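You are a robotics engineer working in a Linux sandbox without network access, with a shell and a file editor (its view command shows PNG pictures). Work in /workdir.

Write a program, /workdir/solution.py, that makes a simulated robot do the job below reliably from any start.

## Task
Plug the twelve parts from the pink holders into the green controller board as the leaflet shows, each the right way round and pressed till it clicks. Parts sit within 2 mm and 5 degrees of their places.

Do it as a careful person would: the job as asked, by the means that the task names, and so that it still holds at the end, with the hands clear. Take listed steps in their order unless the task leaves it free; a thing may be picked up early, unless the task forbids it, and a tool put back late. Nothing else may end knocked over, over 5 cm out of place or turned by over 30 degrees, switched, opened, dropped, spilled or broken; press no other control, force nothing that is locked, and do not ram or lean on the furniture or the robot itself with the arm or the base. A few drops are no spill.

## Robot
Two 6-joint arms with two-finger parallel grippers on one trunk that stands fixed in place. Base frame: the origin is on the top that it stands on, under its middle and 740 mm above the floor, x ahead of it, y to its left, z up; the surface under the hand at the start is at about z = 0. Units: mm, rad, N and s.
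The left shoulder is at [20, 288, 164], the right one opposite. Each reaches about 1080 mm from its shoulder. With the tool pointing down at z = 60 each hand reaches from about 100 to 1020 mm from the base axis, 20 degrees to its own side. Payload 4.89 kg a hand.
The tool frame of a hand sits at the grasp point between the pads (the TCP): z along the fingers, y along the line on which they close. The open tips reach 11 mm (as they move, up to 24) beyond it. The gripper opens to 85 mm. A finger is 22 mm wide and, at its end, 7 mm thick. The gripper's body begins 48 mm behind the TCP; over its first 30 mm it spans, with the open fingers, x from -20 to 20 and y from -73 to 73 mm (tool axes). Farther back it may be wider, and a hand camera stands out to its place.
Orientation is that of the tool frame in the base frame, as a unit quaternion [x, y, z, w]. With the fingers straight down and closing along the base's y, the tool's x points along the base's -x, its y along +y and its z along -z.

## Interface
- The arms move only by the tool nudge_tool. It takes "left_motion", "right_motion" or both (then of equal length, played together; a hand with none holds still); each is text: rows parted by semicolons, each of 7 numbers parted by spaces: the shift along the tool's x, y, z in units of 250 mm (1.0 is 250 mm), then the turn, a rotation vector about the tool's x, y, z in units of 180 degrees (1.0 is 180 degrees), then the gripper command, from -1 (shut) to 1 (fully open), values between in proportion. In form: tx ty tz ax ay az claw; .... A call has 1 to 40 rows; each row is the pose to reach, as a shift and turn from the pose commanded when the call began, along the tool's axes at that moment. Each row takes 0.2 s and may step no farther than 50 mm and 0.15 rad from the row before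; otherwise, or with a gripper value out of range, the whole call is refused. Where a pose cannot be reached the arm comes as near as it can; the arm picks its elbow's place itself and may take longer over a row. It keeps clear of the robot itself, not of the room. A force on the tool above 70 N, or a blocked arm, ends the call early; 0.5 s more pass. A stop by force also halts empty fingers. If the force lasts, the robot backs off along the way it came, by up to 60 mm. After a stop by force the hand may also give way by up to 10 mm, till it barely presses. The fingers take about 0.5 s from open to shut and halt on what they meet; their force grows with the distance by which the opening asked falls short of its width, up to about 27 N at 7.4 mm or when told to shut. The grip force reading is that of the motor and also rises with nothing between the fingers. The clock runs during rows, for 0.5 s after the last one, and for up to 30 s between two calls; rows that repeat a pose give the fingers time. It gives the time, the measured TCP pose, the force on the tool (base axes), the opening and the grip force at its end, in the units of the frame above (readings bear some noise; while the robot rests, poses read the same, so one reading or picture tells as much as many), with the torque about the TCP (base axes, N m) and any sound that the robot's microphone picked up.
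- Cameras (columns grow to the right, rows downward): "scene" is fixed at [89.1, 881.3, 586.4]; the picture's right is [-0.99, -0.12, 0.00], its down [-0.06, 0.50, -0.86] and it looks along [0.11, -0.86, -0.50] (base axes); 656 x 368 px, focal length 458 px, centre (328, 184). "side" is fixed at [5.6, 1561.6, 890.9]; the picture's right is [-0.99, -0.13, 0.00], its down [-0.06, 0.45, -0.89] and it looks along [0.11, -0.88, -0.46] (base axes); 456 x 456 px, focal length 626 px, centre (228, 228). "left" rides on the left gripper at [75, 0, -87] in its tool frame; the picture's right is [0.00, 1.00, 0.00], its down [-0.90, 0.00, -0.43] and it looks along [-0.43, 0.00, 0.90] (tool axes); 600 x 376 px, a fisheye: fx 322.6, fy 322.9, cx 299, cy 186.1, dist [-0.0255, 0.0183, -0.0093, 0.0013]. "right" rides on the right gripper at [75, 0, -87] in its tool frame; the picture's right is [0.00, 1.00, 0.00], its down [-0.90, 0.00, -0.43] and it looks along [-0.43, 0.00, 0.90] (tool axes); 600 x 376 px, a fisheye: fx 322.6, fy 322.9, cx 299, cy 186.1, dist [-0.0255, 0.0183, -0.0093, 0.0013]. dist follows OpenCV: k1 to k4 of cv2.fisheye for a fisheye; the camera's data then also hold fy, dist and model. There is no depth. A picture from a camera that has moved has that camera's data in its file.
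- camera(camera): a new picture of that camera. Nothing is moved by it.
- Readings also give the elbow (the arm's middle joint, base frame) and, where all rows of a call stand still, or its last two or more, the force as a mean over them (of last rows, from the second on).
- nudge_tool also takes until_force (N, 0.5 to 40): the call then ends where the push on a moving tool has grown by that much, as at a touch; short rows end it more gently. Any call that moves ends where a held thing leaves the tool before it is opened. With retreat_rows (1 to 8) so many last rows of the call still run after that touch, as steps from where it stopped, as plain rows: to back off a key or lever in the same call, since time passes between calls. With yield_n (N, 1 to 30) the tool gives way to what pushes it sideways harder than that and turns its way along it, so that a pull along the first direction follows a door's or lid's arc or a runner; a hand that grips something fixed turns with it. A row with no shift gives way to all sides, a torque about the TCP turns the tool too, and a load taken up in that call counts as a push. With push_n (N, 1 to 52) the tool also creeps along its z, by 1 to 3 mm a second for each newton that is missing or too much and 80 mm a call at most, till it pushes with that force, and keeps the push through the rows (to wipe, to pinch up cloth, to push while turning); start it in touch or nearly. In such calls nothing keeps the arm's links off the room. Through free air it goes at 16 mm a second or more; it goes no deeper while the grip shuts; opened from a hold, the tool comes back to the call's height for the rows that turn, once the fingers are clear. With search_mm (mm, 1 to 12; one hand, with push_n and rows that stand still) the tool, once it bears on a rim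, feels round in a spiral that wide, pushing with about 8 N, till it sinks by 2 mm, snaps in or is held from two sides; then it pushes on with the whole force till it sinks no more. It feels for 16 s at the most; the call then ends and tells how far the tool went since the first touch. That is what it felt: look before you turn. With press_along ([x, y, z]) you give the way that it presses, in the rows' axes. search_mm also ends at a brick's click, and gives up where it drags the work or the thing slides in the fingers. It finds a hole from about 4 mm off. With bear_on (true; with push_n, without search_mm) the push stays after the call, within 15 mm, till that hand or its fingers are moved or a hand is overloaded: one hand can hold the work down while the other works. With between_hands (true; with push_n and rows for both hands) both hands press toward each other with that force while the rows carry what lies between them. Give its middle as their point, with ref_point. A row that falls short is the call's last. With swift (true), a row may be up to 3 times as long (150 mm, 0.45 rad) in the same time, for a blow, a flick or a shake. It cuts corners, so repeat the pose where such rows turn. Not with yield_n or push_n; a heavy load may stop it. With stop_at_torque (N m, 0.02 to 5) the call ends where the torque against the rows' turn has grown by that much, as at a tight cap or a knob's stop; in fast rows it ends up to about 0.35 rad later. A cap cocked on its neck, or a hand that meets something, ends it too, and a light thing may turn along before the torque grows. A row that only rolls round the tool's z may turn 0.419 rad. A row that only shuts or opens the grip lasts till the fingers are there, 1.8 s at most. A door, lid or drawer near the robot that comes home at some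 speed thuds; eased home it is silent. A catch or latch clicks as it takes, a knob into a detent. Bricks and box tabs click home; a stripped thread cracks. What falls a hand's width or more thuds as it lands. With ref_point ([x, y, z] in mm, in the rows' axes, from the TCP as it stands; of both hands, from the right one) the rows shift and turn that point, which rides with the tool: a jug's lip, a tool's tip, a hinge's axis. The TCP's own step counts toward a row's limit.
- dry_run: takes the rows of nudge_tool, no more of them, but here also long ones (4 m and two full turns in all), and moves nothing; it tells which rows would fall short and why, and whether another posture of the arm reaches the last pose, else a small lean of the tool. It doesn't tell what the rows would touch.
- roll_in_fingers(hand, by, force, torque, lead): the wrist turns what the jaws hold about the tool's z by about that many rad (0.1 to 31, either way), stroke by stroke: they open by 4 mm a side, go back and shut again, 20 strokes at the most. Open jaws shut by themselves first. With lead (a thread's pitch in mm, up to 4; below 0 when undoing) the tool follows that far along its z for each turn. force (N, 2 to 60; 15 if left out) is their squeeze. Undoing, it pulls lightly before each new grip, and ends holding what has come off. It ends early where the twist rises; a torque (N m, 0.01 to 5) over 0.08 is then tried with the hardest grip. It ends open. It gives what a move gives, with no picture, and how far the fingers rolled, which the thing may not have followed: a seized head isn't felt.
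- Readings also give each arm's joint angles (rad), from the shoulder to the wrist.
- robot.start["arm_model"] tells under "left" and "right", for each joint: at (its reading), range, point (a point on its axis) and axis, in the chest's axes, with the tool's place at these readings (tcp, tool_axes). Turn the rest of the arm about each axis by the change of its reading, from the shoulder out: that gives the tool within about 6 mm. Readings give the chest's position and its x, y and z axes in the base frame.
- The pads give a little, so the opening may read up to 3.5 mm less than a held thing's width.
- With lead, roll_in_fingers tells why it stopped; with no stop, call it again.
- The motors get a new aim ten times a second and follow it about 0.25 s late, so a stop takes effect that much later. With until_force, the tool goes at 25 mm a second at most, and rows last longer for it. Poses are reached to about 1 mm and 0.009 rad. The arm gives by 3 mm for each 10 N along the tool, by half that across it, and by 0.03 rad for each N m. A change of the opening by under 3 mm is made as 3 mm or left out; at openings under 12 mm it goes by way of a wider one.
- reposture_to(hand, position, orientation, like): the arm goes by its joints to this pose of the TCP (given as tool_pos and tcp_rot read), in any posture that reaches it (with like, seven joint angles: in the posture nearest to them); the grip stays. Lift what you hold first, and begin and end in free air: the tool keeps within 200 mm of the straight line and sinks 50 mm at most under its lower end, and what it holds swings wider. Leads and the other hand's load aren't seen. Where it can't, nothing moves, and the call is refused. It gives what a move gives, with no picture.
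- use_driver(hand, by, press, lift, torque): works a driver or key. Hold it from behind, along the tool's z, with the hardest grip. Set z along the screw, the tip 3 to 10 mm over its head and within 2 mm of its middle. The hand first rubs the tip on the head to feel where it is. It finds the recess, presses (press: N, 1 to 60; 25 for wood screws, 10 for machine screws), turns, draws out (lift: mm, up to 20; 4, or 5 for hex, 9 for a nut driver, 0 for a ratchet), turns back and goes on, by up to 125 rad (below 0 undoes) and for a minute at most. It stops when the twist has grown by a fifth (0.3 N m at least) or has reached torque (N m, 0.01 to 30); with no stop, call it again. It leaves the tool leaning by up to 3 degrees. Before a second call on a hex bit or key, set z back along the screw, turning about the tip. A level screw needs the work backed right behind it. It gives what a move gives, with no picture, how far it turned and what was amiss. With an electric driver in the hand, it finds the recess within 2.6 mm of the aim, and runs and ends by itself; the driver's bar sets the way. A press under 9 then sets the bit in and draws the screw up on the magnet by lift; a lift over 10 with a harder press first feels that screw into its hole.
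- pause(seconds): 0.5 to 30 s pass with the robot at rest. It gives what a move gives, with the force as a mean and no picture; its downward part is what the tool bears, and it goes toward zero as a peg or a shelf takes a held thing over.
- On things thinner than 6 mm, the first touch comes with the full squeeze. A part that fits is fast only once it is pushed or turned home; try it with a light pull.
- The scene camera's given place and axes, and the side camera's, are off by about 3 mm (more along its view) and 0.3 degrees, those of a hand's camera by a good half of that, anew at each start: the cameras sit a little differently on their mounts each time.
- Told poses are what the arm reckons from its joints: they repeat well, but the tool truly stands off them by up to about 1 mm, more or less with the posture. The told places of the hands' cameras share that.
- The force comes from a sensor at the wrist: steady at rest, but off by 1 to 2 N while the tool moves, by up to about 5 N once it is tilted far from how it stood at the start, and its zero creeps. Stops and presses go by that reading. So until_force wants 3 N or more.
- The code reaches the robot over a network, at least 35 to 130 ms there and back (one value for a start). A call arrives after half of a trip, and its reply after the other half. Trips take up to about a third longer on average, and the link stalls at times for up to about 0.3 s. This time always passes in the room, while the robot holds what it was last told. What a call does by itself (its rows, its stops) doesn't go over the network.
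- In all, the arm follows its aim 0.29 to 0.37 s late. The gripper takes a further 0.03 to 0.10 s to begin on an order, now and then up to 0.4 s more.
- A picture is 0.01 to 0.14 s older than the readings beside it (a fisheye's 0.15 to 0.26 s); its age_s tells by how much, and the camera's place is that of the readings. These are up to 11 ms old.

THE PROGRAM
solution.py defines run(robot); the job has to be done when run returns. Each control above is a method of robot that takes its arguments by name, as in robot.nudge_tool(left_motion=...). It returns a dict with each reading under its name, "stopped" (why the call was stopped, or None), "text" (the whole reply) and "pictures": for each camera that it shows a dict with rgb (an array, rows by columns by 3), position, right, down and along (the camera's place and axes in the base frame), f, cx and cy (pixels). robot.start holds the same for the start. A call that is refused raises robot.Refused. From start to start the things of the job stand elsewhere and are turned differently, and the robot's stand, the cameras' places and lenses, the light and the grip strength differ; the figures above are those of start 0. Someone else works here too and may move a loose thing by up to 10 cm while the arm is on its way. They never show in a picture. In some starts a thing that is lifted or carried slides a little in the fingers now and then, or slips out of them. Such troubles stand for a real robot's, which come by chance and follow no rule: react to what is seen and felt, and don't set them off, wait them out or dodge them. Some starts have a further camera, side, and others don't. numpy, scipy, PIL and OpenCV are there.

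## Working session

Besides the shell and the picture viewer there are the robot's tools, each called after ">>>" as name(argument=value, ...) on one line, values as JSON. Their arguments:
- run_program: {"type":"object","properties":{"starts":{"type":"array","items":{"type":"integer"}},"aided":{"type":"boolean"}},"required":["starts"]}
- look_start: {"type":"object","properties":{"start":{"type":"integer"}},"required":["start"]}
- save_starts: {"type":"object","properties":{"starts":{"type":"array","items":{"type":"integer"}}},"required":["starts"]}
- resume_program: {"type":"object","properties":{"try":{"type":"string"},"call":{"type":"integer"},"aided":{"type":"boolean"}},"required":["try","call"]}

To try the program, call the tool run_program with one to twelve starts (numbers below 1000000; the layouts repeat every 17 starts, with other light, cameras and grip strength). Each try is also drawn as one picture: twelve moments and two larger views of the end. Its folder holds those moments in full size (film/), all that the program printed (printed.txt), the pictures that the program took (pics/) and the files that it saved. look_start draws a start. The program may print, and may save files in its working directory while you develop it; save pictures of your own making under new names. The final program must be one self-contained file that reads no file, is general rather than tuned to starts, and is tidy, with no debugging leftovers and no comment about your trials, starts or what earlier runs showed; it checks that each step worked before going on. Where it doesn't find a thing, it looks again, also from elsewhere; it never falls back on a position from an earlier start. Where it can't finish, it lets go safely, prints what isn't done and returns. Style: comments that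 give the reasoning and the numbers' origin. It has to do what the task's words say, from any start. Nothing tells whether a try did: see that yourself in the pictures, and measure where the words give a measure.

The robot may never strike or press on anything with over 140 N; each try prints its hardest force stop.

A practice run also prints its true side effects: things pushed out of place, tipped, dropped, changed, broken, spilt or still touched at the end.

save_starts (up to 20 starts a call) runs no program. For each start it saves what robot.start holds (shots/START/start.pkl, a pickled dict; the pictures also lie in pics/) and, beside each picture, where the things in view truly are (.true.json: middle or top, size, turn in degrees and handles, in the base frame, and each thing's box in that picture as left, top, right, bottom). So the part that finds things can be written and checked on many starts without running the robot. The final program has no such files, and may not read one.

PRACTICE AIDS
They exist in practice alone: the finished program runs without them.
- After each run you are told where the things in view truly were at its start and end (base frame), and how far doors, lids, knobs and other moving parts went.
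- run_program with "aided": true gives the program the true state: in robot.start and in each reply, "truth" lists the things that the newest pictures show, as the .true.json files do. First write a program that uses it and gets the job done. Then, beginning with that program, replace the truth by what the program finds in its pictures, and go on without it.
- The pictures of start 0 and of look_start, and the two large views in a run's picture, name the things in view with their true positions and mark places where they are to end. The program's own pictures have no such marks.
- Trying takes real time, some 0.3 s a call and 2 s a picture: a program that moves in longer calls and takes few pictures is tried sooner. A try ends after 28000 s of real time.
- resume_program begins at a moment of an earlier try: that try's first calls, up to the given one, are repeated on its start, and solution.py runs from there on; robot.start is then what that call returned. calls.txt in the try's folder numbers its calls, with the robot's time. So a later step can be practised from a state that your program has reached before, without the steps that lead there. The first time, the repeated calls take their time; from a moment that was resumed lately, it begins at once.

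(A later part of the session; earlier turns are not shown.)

```bash
cd /workdir && cat src/a_geometry.py src/b_body.py src/c_motion.py
```

```text
"""Plugs twelve parts into the controller board in the leaflet's order.

Lengths are in mm. A pose is a 4 x 4 matrix in the robot's base frame unless its name says otherwise.
"""
import itertools

import cv2
import numpy as np
from scipy import ndimage
from scipy.spatial.transform import Rotation


# ---------------------------------------------------------------- poses and pictures

def pose(rotation=np.eye(3), position=(0, 0, 0)):
    rotation, position = np.asarray(rotation, float), np.asarray(position, float)
    out = np.zeros(np.broadcast_shapes(rotation.shape[:-2], position.shape[:-1]) + (4, 4))
    out[..., :3, :3], out[..., :3, 3], out[..., 3, 3] = rotation, position, 1
    return out


def turn(axis, angle):
    """Rotation matrices about the axis 'x', 'y' or 'z' (rad)."""
    angle = np.asarray(angle, float)
    i, j, k = {'x': (1, 2, 0), 'y': (2, 0, 1), 'z': (0, 1, 2)}[axis]
    out = np.zeros(angle.shape + (3, 3))
    out[..., i, i] = out[..., j, j] = np.cos(angle)
    out[..., j, i], out[..., i, j], out[..., k, k] = np.sin(angle), -np.sin(angle), 1
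    return out


def place(poses, points):
    """The points (n x 3) of a frame in the frame's parent; poses may be a stack."""
    return points @ poses[..., :3, :3].swapaxes(-1, -2) + poses[..., None, :3, 3]


def shifted(poses, by):
    out = np.array(poses)
    out[..., :3, 3] += by
    return out


def nudged(start, step):
    """The pose shifted by step[:3] and turned by step[3:], both in its own axes."""
    return start @ pose(Rotation.from_rotvec(step[3:]).as_matrix(), step[:3])


def offset(start, end):
    """The step with which nudged() leads from start to end."""
    between = inverse(start) @ end
    return np.concatenate([between[..., :3, 3], Rotation.from_matrix(between[..., :3, :3]).as_rotvec()], -1)


def unit(vectors):
    return vectors / (length(vectors)[..., None] + 1e-12)


def length(vectors):
    return np.linalg.norm(vectors, axis=-1)


def wrap(angle, about=0.0):
    return (angle - about + np.pi) % (2 * np.pi) - np.pi + about


def batches(items, size):
    return [items[start:start + size] for start in range(0, len(items), size)]


def box(low, high):
    return np.array(list(itertools.product(*zip(low, high))), float)


inverse = np.linalg.inv
rad = np.radians
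UP = np.array([0.0, 0.0, 1.0])
DOWN = np.diag([-1.0, 1.0, -1.0])      # fingers straight down, closing along y


def sample(image, pixels):
    """Bilinear values of a float picture at pixels (... x 2)."""
    flat = pixels.reshape(-1, 2).astype(np.float32)
    rows = np.zeros((-(-len(flat) // 1024) * 1024 or 1024, 2), np.float32)      # remap wants a 2-D map
    rows[:len(flat)] = flat
    values = cv2.remap(image, rows.reshape(-1, 1024, 2), None, cv2.INTER_LINEAR, borderMode=cv2.BORDER_REPLICATE)
    return values.reshape((-1,) + image.shape[2:])[:len(flat)].reshape(pixels.shape[:-1] + image.shape[2:])


class View:
    """A picture with its camera; `clear` marks the pixels that the robot itself doesn't cover."""

    def __init__(self, picture, mount=None):
        self.smooth = cv2.GaussianBlur(picture['rgb'].astype(np.float32), (0, 0), 0.7)
        axes = np.array([picture['right'], picture['down'], picture['along']], float).T
        self.told = pose(Rotation.from_matrix(axes).as_matrix(), picture['position'])
        self.mount = np.zeros(6) if mount is None else mount      # shared by all views of one camera
        self.focal = np.array([picture['f'], picture.get('fy', picture['f'])])
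        self.centre = np.array([picture['cx'], picture['cy']])
        self.dist = picture.get('dist')
        self.clear = np.ones(self.smooth.shape[:2], np.uint8)

    @property
    def pose(self):
        return nudged(self.told, self.mount)

    @property
    def eye(self):
        return self.pose[:3, 3]

    def lens(self, points):
        """Pixels of points given in the camera's frame."""
        if self.dist is None:
            return self.focal * points[..., :2] / np.maximum(points[..., 2:], 1e-3) + self.centre
        radius = np.hypot(points[..., 0], points[..., 1]) + 1e-9
        angle = np.minimum(np.arctan2(radius, points[..., 2]), 1.5)
        bent = angle * np.polyval(np.r_[self.dist[::-1], 1], angle * angle)
        return self.focal * points[..., :2] * (bent / radius)[..., None] + self.centre

    def project(self, points):
        camera = self.pose
        return self.lens((points - camera[:3, 3]) @ camera[:3, :3])

    def rays(self, pixels):
        """Unit directions of pixels in the base frame."""
        flat = (pixels - self.centre) / self.focal
        if self.dist is None:
            local = unit(np.concatenate([flat, np.ones_like(flat[..., :1])], -1))
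        else:
            bent = angle = length(flat)[..., None]
            for _ in range(3):
                angle = bent / np.polyval(np.r_[self.dist[::-1], 1], angle * angle)
            local = np.concatenate([unit(flat) * np.sin(angle), np.cos(angle)], -1)
        return local @ self.pose[:3, :3].T

    def shows(self, pixels):
        height, width = self.clear.shape
        column, row = np.rint(pixels[..., 0]).astype(int), np.rint(pixels[..., 1]).astype(int)
        inside = (column > 0) & (column < width - 1) & (row > 0) & (row < height - 1)
        return inside & (self.clear[row.clip(0, height - 1), column.clip(0, width - 1)] > 0)

    def cover(self, points, margin=0):
        """Marks the convex hull of the points as hidden."""
        hull = cv2.convexHull(np.rint(self.project(points)).astype(np.int32))
        cv2.fillConvexPoly(self.clear, hull, 0)
        if margin:
            cv2.polylines(self.clear, [hull], True, 0, 2 * margin)


# ---------------------------------------------------------------- the robot's body

SIDES = {'left': 1, 'right': -1}
# From arm_model: where the arms stand, their link lengths, and the offsets of the wrist.
SHOULDER = np.array([60.0, 420.0, 164.0])
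UPPER_ARM, FOREARM, WRIST_ASIDE, WRIST_AHEAD, WRIST_TO_TCP = 425.0, 392.0, 134.0, 100.0, 242.0
# The joints' ranges, narrowed to keep the wrist off the column, and to keep off the straight elbow and the
# straight wrist, where rows of tool poses no longer determine the joints.
JOINT_RANGE = np.array([[-2.9, 2.9], [-1.6, 1.9], [0.3, 2.75], [-1.1, 4.7], [0.4, 2.74], [-3.0, 3.0]])
CAMERA = pose(turn('y', rad(-25.5)) @ turn('z', rad(90)), (75, 0, -87))      # in the tool frame


def arm_frames(side, joints):
    """The tool's poses, and the arm's shoulder, elbow, forearm end and sideways direction."""
    q = np.moveaxis(np.asarray(joints, float), -1, 0)
    heading = turn('z', -side * q[0])
    ahead, inward = heading[..., 0], -side * heading[..., 1]

    def link(reach, angle):
        return reach * (ahead * np.sin(angle)[..., None] + UP * np.cos(angle)[..., None])

    pitch = q[1] + q[2] - q[3]
    shoulder = SHOULDER * (1, side, 1) + 0 * ahead
    elbow = shoulder + link(UPPER_ARM, q[1])
    end = elbow + link(FOREARM, q[1] + q[2])
    wrist = end + WRIST_ASIDE * inward + link(WRIST_AHEAD, pitch + np.pi / 2)
    axes = heading @ turn('y', pitch) @ turn('x', side * (q[4] - np.pi / 2)) @ turn('z', side * q[5]) @ DOWN
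    return pose(axes, wrist + WRIST_TO_TCP * axes[..., 2]), shoulder, elbow, end, inward


def tool_at(side, joints):
    return arm_frames(side, joints)[0]


def joints_for(side, tools):
    """Joint angles for tool poses in the posture that the arms start in; NaN where out of reach."""
    wrist = tools[..., :3, 3] - WRIST_TO_TCP * tools[..., :3, 2] - SHOULDER * (1, side, 1)
    radius = np.hypot(wrist[..., 0], wrist[..., 1])
    with np.errstate(invalid='ignore', divide='ignore'):
        heading = np.arctan2(wrist[..., 1], wrist[..., 0]) + side * np.arcsin(WRIST_ASIDE / radius)
        m = turn('z', -heading) @ tools[..., :3, :3] @ DOWN
        pitch = np.arctan2(m[..., 0, 2], m[..., 2, 2])
        x = np.sqrt(radius ** 2 - WRIST_ASIDE ** 2) - WRIST_AHEAD * np.cos(pitch)
        z = wrist[..., 2] + WRIST_AHEAD * np.sin(pitch)
        elbow = np.arccos((x * x + z * z - UPPER_ARM ** 2 - FOREARM ** 2) / (2 * UPPER_ARM * FOREARM))
        lift = np.arctan2(x, z) - np.arctan2(FOREARM * np.sin(elbow), UPPER_ARM + FOREARM * np.cos(elbow))
        return np.stack([wrap(-side * heading), lift, elbow, wrap(lift + elbow - pitch, 1.8),
                         np.pi / 2 - side * np.arcsin(m[..., 1, 2].clip(-1, 1)),
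                         side * np.arctan2(m[..., 1, 0], m[..., 1, 1])], -1)


# Balls that cover the hand (tool frame: x, y, z, radius): body, finger links, camera, and the box opposite it.
HAND_BALLS = np.array([[0, 0, -150, 44], [0, 0, -118, 44], [0, 0, -82, 42], [0, 48, -72, 27], [0, -48, -72, 27],
                       [0, 28, -35, 26], [0, -28, -35, 26], [0, 0, 2, 22],
                       [80, 0, -98, 22], [52, 0, -112, 16], [-38, 0, -99, 30]], float)
# Balls per link and their radius: column, shoulder, upper arm, elbow, forearm, three wrist links.
LINK_BALLS = ((5, 68), (4, 62), (9, 53), (4, 58), (10, 41), (5, 42), (4, 42), (3, 42))
BALL_RADII = np.concatenate([np.full(count, radius) for count, radius in LINK_BALLS] + [HAND_BALLS[:, 3]])
BALL_LINKS = np.concatenate([np.full(count, i) for i, (count, _) in enumerate(LINK_BALLS)] + [[8] * len(HAND_BALLS)])
# Between its own parts the robot keeps more room than their shapes need; dry_run shows by how much.
KEEP_RADII = BALL_RADII + np.r_[24, 28, 18, 18, 16, 22, 22, 30, 10, 38, 24, 12, 10, 10, 6, 6, 10, 20, 20, 24, 34, 60,
                                4, 4, 4, 4, 4, 5, 7, 10, 15, 23, [3] * 12, 0, 3, 4, 7, 7, 16, 16, -10, 0, 2, -3]
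# Links that can meet within one arm: wrist and hand against column to upper arm, and hand against forearm.
OWN_PAIRS = np.nonzero((BALL_LINKS[:, None] >= 6) & (BALL_LINKS <= 2) | (BALL_LINKS[:, None] == 8) & (BALL_LINKS == 4))
# The pole between the arms: foot, bracket and the shaft that leans back.
POLE_BALLS = np.array([[-10, 0, 20, 56], [-10, 0, 60, 52]] + [[x, 0, 100, 36] for x in (-80, -40, 0, 25, 45)]
                      + [[-10 - 0.24 * z, 0, 100 + z, 28] for z in range(0, 900, 30)], float)


def arm_balls(side, joints):
    tool, shoulder, elbow, end, inward = arm_frames(side, joints)
    along = tool[..., :3, 2]
    wrist = tool[..., :3, 3] - WRIST_TO_TCP * along
    links = ((shoulder - 155 * UP, shoulder + 20 * UP), (shoulder + 45 * inward, shoulder + 158 * inward),
             (0.9 * shoulder + 0.1 * elbow + 138 * inward, 0.1 * shoulder + 0.9 * elbow + 138 * inward),
             (elbow + 27 * inward, elbow + 150 * inward), (0.9 * elbow + 0.1 * end + 7 * inward, end + 7 * inward),
             (end - 13 * inward, end + 127 * inward), (1.1 * (end + WRIST_ASIDE * inward) - 0.1 * wrist, wrist),
             (wrist - 20 * along, wrist + 60 * along))
    balls = [np.linspace(a, b, count, axis=-2) for (a, b), (count, _) in zip(links, LINK_BALLS)]
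    return np.concatenate(balls + [place(tool, HAND_BALLS[:, :3])], -2)


def tip_reach(gap):
    """How far the fingertips stand beyond the TCP: they swing on links 57 mm long (11 mm open, 24.5 shut)."""
    return np.sqrt(57.1 ** 2 - (gap / 2 - 4.9) ** 2) - 32.4


def finger_blocks(gap):
    """Corners of convex blocks that cover the fingers and their links, in the tool frame."""
    tip, half = tip_reach(gap), gap / 2
    outlines = ((11, [(half, tip), (half + 7.5, tip), (half + 14, tip - 34), (half, tip - 38)]),
                (14, [(half + 1, tip - 38), (half + 14, tip - 33), (half + 32, tip - 47), (half + 32, tip - 58),
                      (half + 1, tip - 52)]),
                (20, [(half + 1, tip - 42), (half + 32, tip - 52), (70, -70), (70, -95), (5, -80)]))
    return [np.array([(x, sign * y, z) for x in (-width, width) for y, z in outline], float)
            for sign in (-1, 1) for width, outline in outlines] + [box((-38, -38, -100), (38, 38, -88))]


def hand_points(gap):
    """Points on the hand's surface, 4 mm apart on the fingertips and coarser further back."""
    tip, half = tip_reach(gap), gap / 2
    points = [(x, sign * (half + out), tip - back) for sign in (-1, 1) for x in np.linspace(-11, 11, 7)
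              for out, back in ((0, 0), (3.7, 0), (7.5, 0))]
    points += [(x, sign * (half + out), tip - back) for sign in (-1, 1) for x in (-11, 0, 11)
               for back in (4, 9, 15, 22, 29, 36) for out in (0, 7.5 + 0.19 * back)]
    points += [(x, sign * (half + out), tip - back) for sign in (-1, 1) for x in (-17, 0, 17)
               for out, back in ((2, 45), (22, 41), (32, 48), (16, 58), (32, 60))]
    points += [(x, y, z) for x in (-20, 20) for y in np.linspace(-70, 70, 9) for z in (-55, -75, -92)]
    points += [(38 * np.cos(a), 38 * np.sin(a), z) for a in np.arange(12) * np.pi / 6 for z in (-72, -100, -130)]
    points += [(x, y, z) for y in (-15, 0, 15) for x, z in ((62, -92), (87, -80), (98, -103), (-54, -79), (-54, -120))]
    return np.array(points, float)


# ---------------------------------------------------------------- keeping clear, and moving

class Trouble(Exception):
    """A step didn't work out; the caller looks again and tries anew."""


class Grid:
    """Square cells over the part of the bench that the arms can reach; rows run along x."""
    LOW, HIGH = np.array([-150.0, -1200.0]), np.array([950.0, 1000.0])

    def __init__(self, cell):
        self.cell = cell
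        self.shape = tuple(((self.HIGH - self.LOW) / cell).astype(int))

    def index(self, points):
        cells = np.rint((points[..., :2] - self.LOW) / self.cell).astype(int)
        return cells[..., 0].clip(0, self.shape[0] - 1), cells[..., 1].clip(0, self.shape[1] - 1)

    def points(self, height=0.0):
        x, y = np.indices(self.shape) * self.cell + self.LOW[:, None, None]
        return np.stack([x, y, np.full(self.shape, height)], -1)

    def copied(self, grid, image):
        """An image over another grid, in this one's cells."""
        return image[np.ix_(*(np.rint(np.arange(count) * self.cell / grid.cell).astype(int).clip(max=limit - 1)
                              for count, limit in zip(self.shape, grid.shape)))]

    def fill(self, image, points, value):
        """Paints the convex hull of the points."""
        corners = np.rint((points[:, 1::-1] - self.LOW[::-1]) / self.cell * 16).astype(np.int32)
        cv2.fillConvexPoly(image, cv2.convexHull(corners), float(value), shift=4)
        return image


def disc(radius):
    return cv2.getStructuringElement(cv2.MORPH_ELLIPSE, (2 * int(radius) + 1,) * 2)


FINE, COARSE = Grid(1.0), Grid(10.0)
LEAFLET_HEIGHT = 275.0


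class Room:
    """What the arms must keep off: two walls, tall things on the bench, and low things under the fingers."""

    def __init__(self, back_wall, right_wall, tall):
        self.back_wall, self.right_wall = back_wall, right_wall
        levels = np.arange(50) * COARSE.cell
        self.distance = ndimage.distance_transform_edt(levels >= tall[..., None]) * COARSE.cell - COARSE.cell / 2
        self.near = self.wary = self.far = np.full(FINE.shape, 60.0, np.float32)

    def set_heights(self, heights, possible):
        """Fingers at work must stay over `near` and had better stay over `wary`; in the air they stay over `far`."""
        self.near = cv2.dilate(heights, disc(1))
        self.wary = cv2.dilate(np.maximum(heights, possible), disc(4))
        # Someone may have put a part anywhere: the tallest is 28.5 mm high, and stands 10 mm higher in a holder.
        self.far = cv2.dilate(np.maximum(self.wary + 12, possible.clip(max=10) + 33), np.ones((17, 17), np.uint8))

    def clearance(self, balls):
        cells = (balls - np.r_[Grid.LOW, 0]) / COARSE.cell
        things = ndimage.map_coordinates(self.distance, np.moveaxis(cells, -1, 0), order=1, mode='nearest')
        walls = np.minimum(self.back_wall - balls[..., 0], balls[..., 1] - self.right_wall)
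        arm = np.minimum(np.minimum(things, walls) - 15, np.where(BALL_LINKS < 8, balls[..., 2] - 50, np.inf))
        # The column can't move, and the fingers are checked by their own points.
        return (arm - BALL_RADII + np.where(BALL_LINKS == 8, 10, 0))[..., BALL_LINKS > 0].min(-1)


def ball_gap(balls, radii, others, other_radii):
    squares = (balls ** 2).sum(-1)[..., None] + (others ** 2).sum(-1) - 2 * balls @ others.T
    return (np.sqrt(squares.clip(0)) - radii[:, None] - other_radii).min((-1, -2))


ROW_SHIFT, ROW_TURN = 42.0, 0.135      # a little under the 50 mm and 0.15 rad that a row may take


class Arm:
    def __init__(self, cell, name):
        self.cell, self.name, self.side = cell, name, SIDES[name]
        self.opening = 85.0                # as commanded
        self.load = np.zeros((0, 3))       # points of what it holds, in the tool frame
        self.mount = np.zeros(6)           # how far its camera sits off the told pose
        self.cast = None                   # its camera's colour cast
        self.frame = None                  # a view with the fingers open, which tells what they cover
        self.blocked = []                  # joint angles at which it has got stuck, and isn't sent again

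    def reading(self, key):
        return np.array(self.cell.readings[f'{self.name}_{key}'], float)

    @property
    def other(self):
        return next(arm for arm in self.cell.arms if arm is not self)

    @property
    def tool(self):
        return pose(Rotation.from_quat(self.reading('tcp_rot')).as_matrix(), self.reading('tool_pos'))

    @property
    def joints(self):
        return np.delete(self.reading('joint angles'), 2)      # the third reading is a joint that this arm lacks

    @property
    def gap(self):
        return float(self.reading('finger_gap'))

    def clearances(self, joints):
        """Room to spare (below 0: none) towards the arm itself, the pole, the room, and places where it got stuck."""
        balls, (a, b) = arm_balls(self.side, joints), OWN_PAIRS
        own = (length(balls[:, a] - balls[:, b]) - KEEP_RADII[a] - KEEP_RADII[b]).min(-1)
        pole = ball_gap(balls, KEEP_RADII, POLE_BALLS[:, :3], POLE_BALLS[:, 3] + 6)
        # With the wrist over the column the first joint would have to jump.
        wrist = length(balls[:, BALL_LINKS == 6][:, -1, :2] - SHOULDER[:2] * (1, self.side)) - WRIST_ASIDE - 25
        stuck = [200 * (length(joints - angles) - 0.2) for angles in self.blocked]
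        return np.array([own, pole, wrist, self.cell.room.clearance(balls), *stuck])

    def own_clearance(self, joints):
        """The least of the clearances; -inf for joint angles out of range."""
        valid = ((joints > JOINT_RANGE[:, 0]) & (joints < JOINT_RANGE[:, 1])).all(-1)
        out = np.full(valid.shape, -np.inf)
        if valid.any():
            out[valid] = self.clearances(joints[valid]).min(0)
        return out

    def clearance_to_other(self, joints, other_joints=None):
        others = arm_balls(-self.side, self.other.joints if other_joints is None else other_joints)
        return ball_gap(arm_balls(self.side, joints), KEEP_RADII, others, KEEP_RADII)

    def air_clearances(self, joints):
        """The clearances on a way through the air: also to the other arm, and of fingers and load over the bench."""
        points = place(tool_at(self.side, joints), np.r_[hand_points(self.gap), self.load])
        over = (points[..., 2] - self.cell.room.far[FINE.index(points)]).min(-1)
        return np.array([over, self.clearance_to_other(joints), *self.clearances(joints)]).T

    def route(self, goal):
        """Joint waypoints to the goal: straight if that is free, else by way of one or two drawn at random."""
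        start = self.joints
        ends = np.minimum(self.air_clearances(np.array([start, goal])), 0) - 1

        def free(a, b):
            # Near an end that is itself tight, the way may be as tight as that end, in that one respect.
            way = np.linspace(a, b, int(np.abs(b - a).max() / 0.035) + 2)
            floor = np.minimum(ends[0] + 100 * length(way - start)[:, None], ends[1] + 100 * length(way - goal)[:, None])
            return all((self.air_clearances(way[part]) >= floor[part].clip(max=0)).all()
                       for part in (slice(2, None, 5), slice(None)) if len(way[part]))

        if free(start, goal):
            return [goal]
        raised = [[q for q in joints_for(self.side, shifted(np.array([tool_at(self.side, end)] * 4),
                                                            np.outer((30, 70, 140, 240), UP)))
                   if length(q - end) < 1] for end in (start, goal)]
        for a, b in zip(*raised):
            if free(start, a) and free(a, b) and free(b, goal):
                return [a, b, goal]
        random = self.cell.random
        from_start, from_goal = [[start]], [[goal]]
        for spread in (0.15, 0.3, 0.45, 0.6, 0.8):
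            vias = np.linspace(start, goal, 150) + random.normal(0, spread, (150, 6)) * (1, 0.7, 0.7, 1, 0.5, 0.7)
            vias = vias[(self.air_clearances(vias).min(1) > 5) & (self.own_clearance(vias) > 5)]
            vias = vias[np.argsort(length(vias - start) + length(vias - goal))][:40]
            for via in raised[0] + raised[1] + list(vias):
                joined = []
                for tree in (from_start, from_goal):
                    nearest = sorted(tree, key=lambda way: length(way[-1] - via) + 0.3 * len(way))[:3]
                    way = next((way + [via] for way in nearest if free(way[-1], via)), None)
                    if way:
                        tree.append(way)
                        joined.append(way)
                if len(joined) == 2:
                    return joined[0][1:] + joined[1][-2::-1]
            raised = [[], []]
        raise Trouble(f'no free way for the {self.name} arm')

    def play(self, tools, **options):
        """One call that runs through the tool poses."""
        steps = offset(self.tool, np.array(tools)) / (250, 250, 250, np.pi, np.pi, np.pi)
        claw = np.clip(self.opening / 42.5 - 1, -1, 1)
        rows = '; '.join(' '.join(f'{value:.6f}' for value in (*step, claw)) for step in steps)
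        return self.cell.act(self.cell.robot.nudge_tool, **{self.name + '_motion': rows}, **options)

    def check_arrival(self, goal, reply):
        miss = offset(goal, self.tool)
        if 'held thing left' in (reply['stopped'] or ''):
            raise Trouble(f'the {self.name} hand has lost its load')
        if reply['stopped'] or length(miss[:3]) > 4 or length(miss[3:]) > 0.04:
            self.blocked.append(self.joints)
            raise Trouble(f"the {self.name} hand stopped {length(miss[:3]):.0f} mm short ({reply['stopped']})")

    def go_joints(self, goal):
        """Moves through the air, evenly in the joints, and comes to rest."""
        corners = [self.joints] + self.route(goal)
        dense = np.concatenate([np.linspace(a, b, 200) for a, b in zip(corners, corners[1:])])
        tools = tool_at(self.side, dense)
        steps = offset(tools[:-1], tools[1:])
        effort = np.max([length(steps[:, :3]) / ROW_SHIFT, length(steps[:, 3:]) / ROW_TURN,
                         np.abs(np.diff(dense, axis=0)).max(1) / 0.2], 0)
        spent = np.r_[0, np.cumsum(effort)] * (1.6 if len(self.load) else 1)      # a load is carried more gently
        # Each corner is a row of its own, and is held for one more so that the lagging arm doesn't cut it.
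        marks = spent[::200].tolist() + [spent[-1]]
        stops = np.concatenate([np.r_[np.linspace(a, b, int(b - a) + 2)[1:], b] for a, b in zip(marks, marks[1:])])
        rows = tool_at(self.side, np.stack([np.interp(stops, spent, angles) for angles in dense.T], -1))
        for chunk in np.array_split(rows, -(-len(rows) // 22)):      # short calls turn by less than half a turn
            self.check_arrival(chunk[-1], self.play(chunk))

    def go(self, tool):
        goal = joints_for(self.side, tool)
        if not np.isfinite(goal).all():
            raise Trouble(f'out of reach for the {self.name} arm')
        self.go_joints(goal)

    def slide(self, goal, step=20.0, **options):
        """Moves the tool along a straight line."""
        way = offset(self.tool, goal)
        count = int(max(length(way[:3]) / step, length(way[3:]) / 0.08)) + 1
        return self.play([nudged(self.tool, way * min(i / count, 1)) for i in range(1, count + 2)], **options)

    def reach(self, goal, step=20.0):
        """Slides to the goal, with a second go if friction or the give of the arm has left it off."""
        reply = self.slide(goal, step)
        if not reply['stopped'] and length(offset(goal, self.tool)[:3]) > 1.2:
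            reply = self.slide(goal, step)
        self.check_arrival(goal, reply)

    def set_opening(self, opening):
        self.opening = opening
        self.play([self.tool] * 3)

    def view(self, picture):
        view = View(picture, self.mount)
        view.arm = self
        self.cell.mask_robot(view)
        for block in finger_blocks(self.gap):
            view.cover(place(self.tool, block), 4)
        self.cast = balance(view, self.cast)
        return view

    def look(self):
        return self.view(self.cell.robot.camera(camera=self.name)['pictures'][self.name])


# Out of the way: leaning back with the hand high over the shoulder, or upright and turned so that the
# shoulder's housing leaves the bench beside the column free.
PARKS = np.array([[heading, lift, elbow, lift + elbow, np.pi / 2, 0] for heading, lift, elbow in
                  ((0, -0.45, 1.1), (0.7, -0.1, 0.6), (1.5, 0, 0.5), (-0.7, -0.3, 0.9), (-1.5, 0, 0.5))])


class Cell:
    """The robot with its two arms in its room."""

    def __init__(self, robot):
        self.robot, self.readings = robot, robot.start
        self.random = np.random.default_rng(0)
        self.clicks = 0
        self.arms = [Arm(self, name) for name in SIDES]
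        # Until the bench has been seen, the walls count as just beyond the arms, and all of the bench beyond
        # the sweep of the shoulders as leaflet.
        balls = np.concatenate([arm_balls(arm.side, arm.joints) for arm in self.arms])
        radii = np.tile(BALL_RADII, 2)
        self.room = Room((balls[:, 0] + radii).max() + 20, (balls[:, 1] - radii).min() - 30,
                         np.where(COARSE.points()[..., 0] > 320, LEAFLET_HEIGHT, 0))

    def act(self, control, **arguments):
        try:
            self.readings = control(**arguments)
        except self.robot.Refused as refusal:
            raise Trouble(f'refused: {refusal}') from None
        self.clicks += any(word in str(self.readings.get('heard')) for word in ('snap', 'click'))
        return self.readings

    def mask_robot(self, view):
        balls = [np.c_[arm_balls(arm.side, arm.joints), BALL_RADII + 6] for arm in self.arms]
        balls = np.concatenate([part[(BALL_LINKS < 8) | (length(part[-3, :3] - view.eye) > 40)] for part in balls])
        around = unit(np.array(list(itertools.product((-1, -0.4, 0.4, 1), repeat=3))))
        camera = view.pose
        for *centre, radius in np.r_[balls, POLE_BALLS]:
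            if unit(centre - camera[:3, 3]) @ camera[:3, 2] > 0.2 and length(centre - camera[:3, 3]) > 1.5 * radius:
                view.cover(centre + radius * around)

    def room_at_parks(self, arm, joints):
        """For each pose of the arm (first axis) and each park of the other: the room between the two."""
        rooms = np.stack([arm.clearance_to_other(joints, park) for park in PARKS], -1)
        return np.where(arm.other.own_clearance(PARKS) > 0, rooms, -np.inf)

    def make_way(self, arm, joints):
        """Parks the other arm so that this one can take all these joint angles."""
        rooms, other = self.room_at_parks(arm, joints).min(0), arm.other
        if rooms.max() <= 0:
            raise Trouble('the arms would meet')
        parks = PARKS[rooms >= min(rooms.max(), 25)]
        if np.abs(other.joints - parks).max(1).min() < 0.1:
            return
        try:
            if other.clearance_to_other(parks[:1])[0] < 0:
                raise Trouble('the park is taken')
            other.go_joints(parks[0])
        except Trouble:
            arm.go_joints(PARKS[0])
            other.go_joints(parks[0])
```

>>> run_program(starts=[33,3,4,5,6,7], aided=true)

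```text
start 33: the program ran to its end; ended at 989 s after 402 calls; force stops 0; side effects: none; picture: runs/020_start33/film.png
truly, at the start (base frame, mm): radio card middle [413.0, -63.0, 10.0], turned 69.0 degrees; processor module middle [319.0, 106.0, 12.0], turned 178.0 degrees; display module middle [180.0, -3.0, 10.0], turned -12.0 degrees; buzzer middle [439.0, -277.0, 12.0], turned 109.0 degrees; motor driver middle [169.0, 307.0, 12.0], turned -92.0 degrees; tilt sensor middle [413.0, 220.0, 8.0], turned 23.0 degrees; speed knob middle [427.0, -121.0, 11.0], turned -93.0 degrees; motor driver middle [279.0, -352.0, 22.0], turned -91.0 degrees; terminal block middle [250.0, 131.0, 21.0], turned 32.0 degrees; fuse middle [265.0, 345.0, 13.0], turned 147.0 degrees; relay middle [167.0, -129.0, 14.0], turned 40.0 degrees; terminal block middle [140.0, -190.0, 11.0], turned 94.0 degrees; controller leaflet middle [563.0, -5.0, 133.0], turned -94.0 degrees; module holder middle [285.0, -331.0, 8.0], turned -86.0 degrees; module holder middle [302.0, 205.0, 8.0], turned -94.0 degrees
truly, at the end (base frame, mm): radio card middle [363.0, 47.0, 23.0], turned -90.0 degrees; processor module middle [363.0, -11.0, 22.0], turned -90.0 degrees; display module middle [363.0, -69.0, 24.0], turned -90.0 degrees; buzzer middle [116.0, -19.0, 12.0], turned -3.0 degrees; motor driver middle [313.0, 47.0, 26.0], turned -91.0 degrees; tilt sensor middle [313.0, -11.0, 22.0], turned -89.0 degrees; speed knob middle [313.0, -69.0, 29.0], turned -92.0 degrees; motor driver middle [313.0, -127.0, 26.0], turned -89.0 degrees; terminal block middle [263.0, 47.0, 24.0], turned -89.0 degrees; fuse middle [263.0, -11.0, 27.0], turned 91.0 degrees; relay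 middle [263.0, -69.0, 28.0], turned -90.0 degrees; terminal block middle [263.0, -127.0, 24.0], turned -90.0 degrees

start 3: the program ran to its end; ended at 775 s after 332 calls; force stops 0; side effects: none; picture: runs/020_start3/film.png
truly, at the start (base frame, mm): radio card middle [162.0, 241.0, 10.0], turned 79.0 degrees; processor module middle [401.0, 179.0, 8.0], turned 79.0 degrees; display module middle [421.0, -341.0, 10.0], turned 177.0 degrees; buzzer middle [304.0, -332.0, 20.0], turned 11.0 degrees; motor driver middle [160.0, -90.0, 12.0], turned 9.0 degrees; tilt sensor middle [406.0, 261.0, 8.0], turned -166.0 degrees; speed knob middle [115.0, -89.0, 9.0], turned 107.0 degrees; motor driver middle [97.0, -145.0, 12.0], turned -180.0 degrees; terminal block middle [161.0, 103.0, 11.0], turned -4.0 degrees; fuse middle [107.0, 121.0, 13.0], turned 20.0 degrees; relay middle [408.0, -487.0, 14.0], turned 115.0 degrees; terminal block middle [273.0, -236.0, 8.0], turned -172.0 degrees; controller leaflet middle [581.0, -5.0, 133.0], turned -100.0 degrees; module holder middle [295.0, 160.0, 8.0], turned -90.0 degrees; roller middle [378.0, 380.0, 22.0], turned 0.0 degrees; module holder middle [278.0, -351.0, 8.0], turned -93.0 degrees
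truly, at the end (base frame, mm): radio card middle [363.0, -3.0, 23.0], turned -90.0 degrees; processor module middle [363.0, -61.0, 22.0], turned -89.0 degrees; display module middle [363.0, -119.0, 24.0], turned -90.0 degrees; buzzer middle [363.0, -177.0, 24.0], turned -90.0 degrees; motor driver middle [313.0, -3.0, 26.0], turned -90.0 degrees; tilt sensor middle [313.0, -61.0, 22.0], turned -90.0 degrees; speed knob middle [313.0, -119.0, 29.0], turned -89.0 degrees; motor driver middle [313.0, -177.0, 26.0], turned -90.0 degrees; terminal block middle [263.0, -3.0, 24.0], turned -90.0 degrees; fuse middle [263.0, -61.0, 27.0], turned 91.0 degrees; relay middle [263.0, -119.0, 28.0], turned -90.0 degrees; terminal block middle [263.0, -177.0, 24.0], turned -90.0 degrees

start 4: the program ran to its end; ended at 4310 s after 1759 calls; force stops 0; side effects: none; picture: runs/020_start4/film.png
truly, at the start (base frame, mm): radio card middle [192.0, 146.0, 10.0], turned -26.0 degrees; processor module middle [434.0, 101.0, 8.0], turned 137.0 degrees; display module middle [402.0, -286.0, 10.0], turned 180.0 degrees; buzzer middle [147.0, -151.0, 10.0], turned 45.0 degrees; motor driver middle [159.0, 25.0, 12.0], turned 138.0 degrees; tilt sensor middle [259.0, 290.0, 8.0], turned -45.0 degrees; speed knob middle [75.0, -128.0, 9.0], turned -108.0 degrees; motor driver middle [237.0, -463.0, 12.0], turned 38.0 degrees; terminal block middle [408.0, -113.0, 11.0], turned 132.0 degrees; fuse middle [340.0, 272.0, 5.0], turned 1.0 degrees; relay middle [182.0, -30.0, 14.0], turned 45.0 degrees; terminal block middle [174.0, -365.0, 11.0], turned -37.0 degrees; controller leaflet middle [571.0, -189.0, 133.0], turned -99.0 degrees; roller middle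 [378.0, 380.0, 22.0], turned 0.0 degrees; roller middle [332.0, 380.0, 22.0], turned 0.0 degrees; roller middle [378.0, 440.0, 22.0], turned 0.0 degrees
truly, at the end (base frame, mm): radio card middle [363.0, -3.0, 24.0], turned -91.0 degrees; processor module middle [363.0, -61.0, 22.0], turned -90.0 degrees; display module middle [363.0, -119.0, 24.0], turned -89.0 degrees; buzzer middle [363.0, -177.0, 24.0], turned -90.0 degrees; motor driver middle [313.0, -3.0, 26.0], turned -90.0 degrees; tilt sensor middle [313.0, -61.0, 22.0], turned -90.0 degrees; speed knob middle [483.0, 152.0, 11.0], turned -119.0 degrees; motor driver middle [313.0, -177.0, 26.0], turned -90.0 degrees; terminal block middle [263.0, -3.0, 24.0], turned -90.0 degrees; fuse middle [263.0, -61.0, 27.0], turned -90.0 degrees; relay middle [263.0, -119.0, 28.0], turned -90.0 degrees; terminal block middle [263.0, -177.0, 24.0], turned -90.0 degrees

start 5: the program ran to its end; ended at 918 s after 422 calls; force stops 0; side effects: none; picture: runs/020_start5/film.png
truly, at the start (base frame, mm): radio card middle [259.0, 400.0, 10.0], turned -93.0 degrees; display module middle [408.0, -152.0, 10.0], turned -38.0 degrees; buzzer middle [400.0, -198.0, 12.0], turned -29.0 degrees; motor driver middle [358.0, 297.0, 12.0], turned -63.0 degrees; tilt sensor middle [392.0, 205.0, 8.0], turned -43.0 degrees; speed knob middle [344.0, -368.0, 9.0], turned -30.0 degrees; motor driver middle [383.0, -274.0, 11.0], turned -32.0 degrees; terminal block middle [182.0, 312.0, 21.0], turned 20.0 degrees; fuse middle [300.0, 348.0, 23.0], turned -147.0 degrees; relay middle [429.0, 70.0, 14.0], turned -169.0 degrees; terminal block middle [138.0, -173.0, 11.0], turned 96.0 degrees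; controller leaflet middle [584.0, 32.0, 133.0], turned -97.0 degrees; roller middle [378.0, 480.0, 22.0], turned 0.0 degrees; module holder middle [291.0, -233.0, 8.0], turned -92.0 degrees; roller middle [332.0, 480.0, 22.0], turned 0.0 degrees; roller middle [378.0, 540.0, 22.0], turned 0.0 degrees
truly, at the end (base frame, mm): radio card middle [363.0, 97.0, 23.0], turned -90.0 degrees; processor module middle [363.0, 39.0, 22.0], turned -90.0 degrees; display module middle [363.0, -19.0, 24.0], turned -90.0 degrees; buzzer middle [363.0, -77.0, 24.0], turned -91.0 degrees; motor driver middle [313.0, 97.0, 26.0], turned -90.0 degrees; tilt sensor middle [313.0, 39.0, 22.0], turned -90.0 degrees; speed knob middle [313.0, -19.0, 29.0], turned -89.0 degrees; motor driver middle [313.0, -77.0, 26.0], turned -90.0 degrees; terminal block middle [263.0, 97.0, 24.0], turned -90.0 degrees; fuse middle [263.0, 39.0, 27.0], turned 90.0 degrees; relay middle [263.0, -19.0, 28.0], turned -90.0 degrees; terminal block middle [263.0, -77.0, 24.0], turned -90.0 degrees

start 6: the program ran to its end; ended at 653 s after 300 calls; force stops 0; side effects: none; picture: runs/020_start6/film.png
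truly, at the start (base frame, mm): radio card middle [223.0, 89.0, 20.0], turned 56.0 degrees; processor module middle [470.0, 96.0, 8.0], turned -162.0 degrees; display module middle [138.0, -561.0, 10.0], turned -105.0 degrees; buzzer middle [261.0, -562.0, 10.0], turned -164.0 degrees; motor driver middle [118.0, 210.0, 12.0], turned -68.0 degrees; tilt sensor middle [396.0, 92.0, 8.0], turned 18.0 degrees; speed knob middle [415.0, -366.0, 9.0], turned 57.0 degrees; motor driver middle [191.0, -95.0, 12.0], turned -82.0 degrees; terminal block middle [399.0, 15.0, 11.0], turned -171.0 degrees; fuse middle [173.0, -37.0, 13.0], turned 4.0 degrees; relay middle [133.0, -202.0, 14.0], turned 46.0 degrees; terminal block middle [86.0, -287.0, 11.0], turned -21.0 degrees; controller leaflet middle [576.0, -150.0, 133.0], turned -90.0 degrees; module holder middle [282.0, 68.0, 8.0], turned -88.0 degrees; module holder middle [295.0, -440.0, 8.0], turned -90.0 degrees; roller middle [378.0, 280.0, 22.0], turned 0.0 degrees
truly, at the end (base frame, mm): radio card middle [363.0, -103.0, 23.0], turned -89.0 degrees; processor module middle [363.0, -161.0, 22.0], turned -89.0 degrees; display module middle [363.0, -219.0, 24.0], turned -89.0 degrees; buzzer middle [363.0, -277.0, 24.0], turned -90.0 degrees; motor driver middle [313.0, -277.0, 26.0], turned -90.0 degrees; tilt sensor middle [313.0, -161.0, 22.0], turned -90.0 degrees; speed knob middle [313.0, -219.0, 29.0], turned -90.0 degrees; motor driver middle [313.0, -103.0, 26.0], turned -90.0 degrees; terminal block middle [263.0, -103.0, 24.0], turned -90.0 degrees; fuse middle [263.0, -161.0, 27.0], turned -90.0 degrees; relay middle [263.0, -218.0, 28.0], turned -90.0 degrees; terminal block middle [263.0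, -277.0, 24.0], turned -90.0 degrees

start 7: the program ran to its end; ended at 800 s after 349 calls; force stops 0; side effects: none; picture: runs/020_start7/film.png
truly, at the start (base frame, mm): radio card middle [240.0, 298.0, 10.0], turned -130.0 degrees; processor module middle [188.0, -101.0, 8.0], turned -7.0 degrees; display module middle [349.0, -241.0, 13.0], turned 177.0 degrees; buzzer middle [197.0, -240.0, 12.0], turned -112.0 degrees; motor driver middle [152.0, 216.0, 12.0], turned -163.0 degrees; tilt sensor middle [401.0, 66.0, 8.0], turned 58.0 degrees; speed knob middle [436.0, -61.0, 9.0], turned -54.0 degrees; motor driver middle [425.0, -268.0, 12.0], turned -71.0 degrees; terminal block middle [171.0, 291.0, 11.0], turned -161.0 degrees; fuse middle [401.0, 136.0, 13.0], turned -75.0 degrees; relay middle [397.0, -425.0, 9.0], turned -121.0 degrees; terminal block middle [305.0, -480.0, 11.0], turned -26.0 degrees; controller leaflet middle [581.0, -22.0, 133.0], turned -87.0 degrees; omni wheel leaflet middle [604.0, 620.0, 133.0], turned -90.0 degrees; module holder middle [295.0, -340.0, 8.0], turned -90.0 degrees; roller middle [378.0, 380.0, 22.0], turned 0.0 degrees
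truly, at the end (base frame, mm): radio card middle [363.0, -3.0, 23.0], turned -90.0 degrees; processor module middle [363.0, -61.0, 22.0], turned -90.0 degrees; display module middle [363.0, -119.0, 24.0], turned -90.0 degrees; buzzer middle [363.0, -177.0, 24.0], turned -89.0 degrees; motor driver middle [313.0, -3.0, 26.0], turned -90.0 degrees; tilt sensor middle [313.0, -61.0, 22.0], turned -90.0 degrees; speed knob middle [313.0, -119.0, 29.0], turned -90.0 degrees; motor driver middle [313.0, -177.0, 26.0], turned -91.0 degrees; terminal block middle [263.0, -3.0, 24.0], turned -89.0 degrees; fuse middle [263.0, -61.0, 27.0], turned -90.0 degrees; relay middle [263.0, -119.0, 28.0], turned -91.0 degrees; terminal block middle [263.0, -177.0, 24.0], turned -90.0 degrees
```

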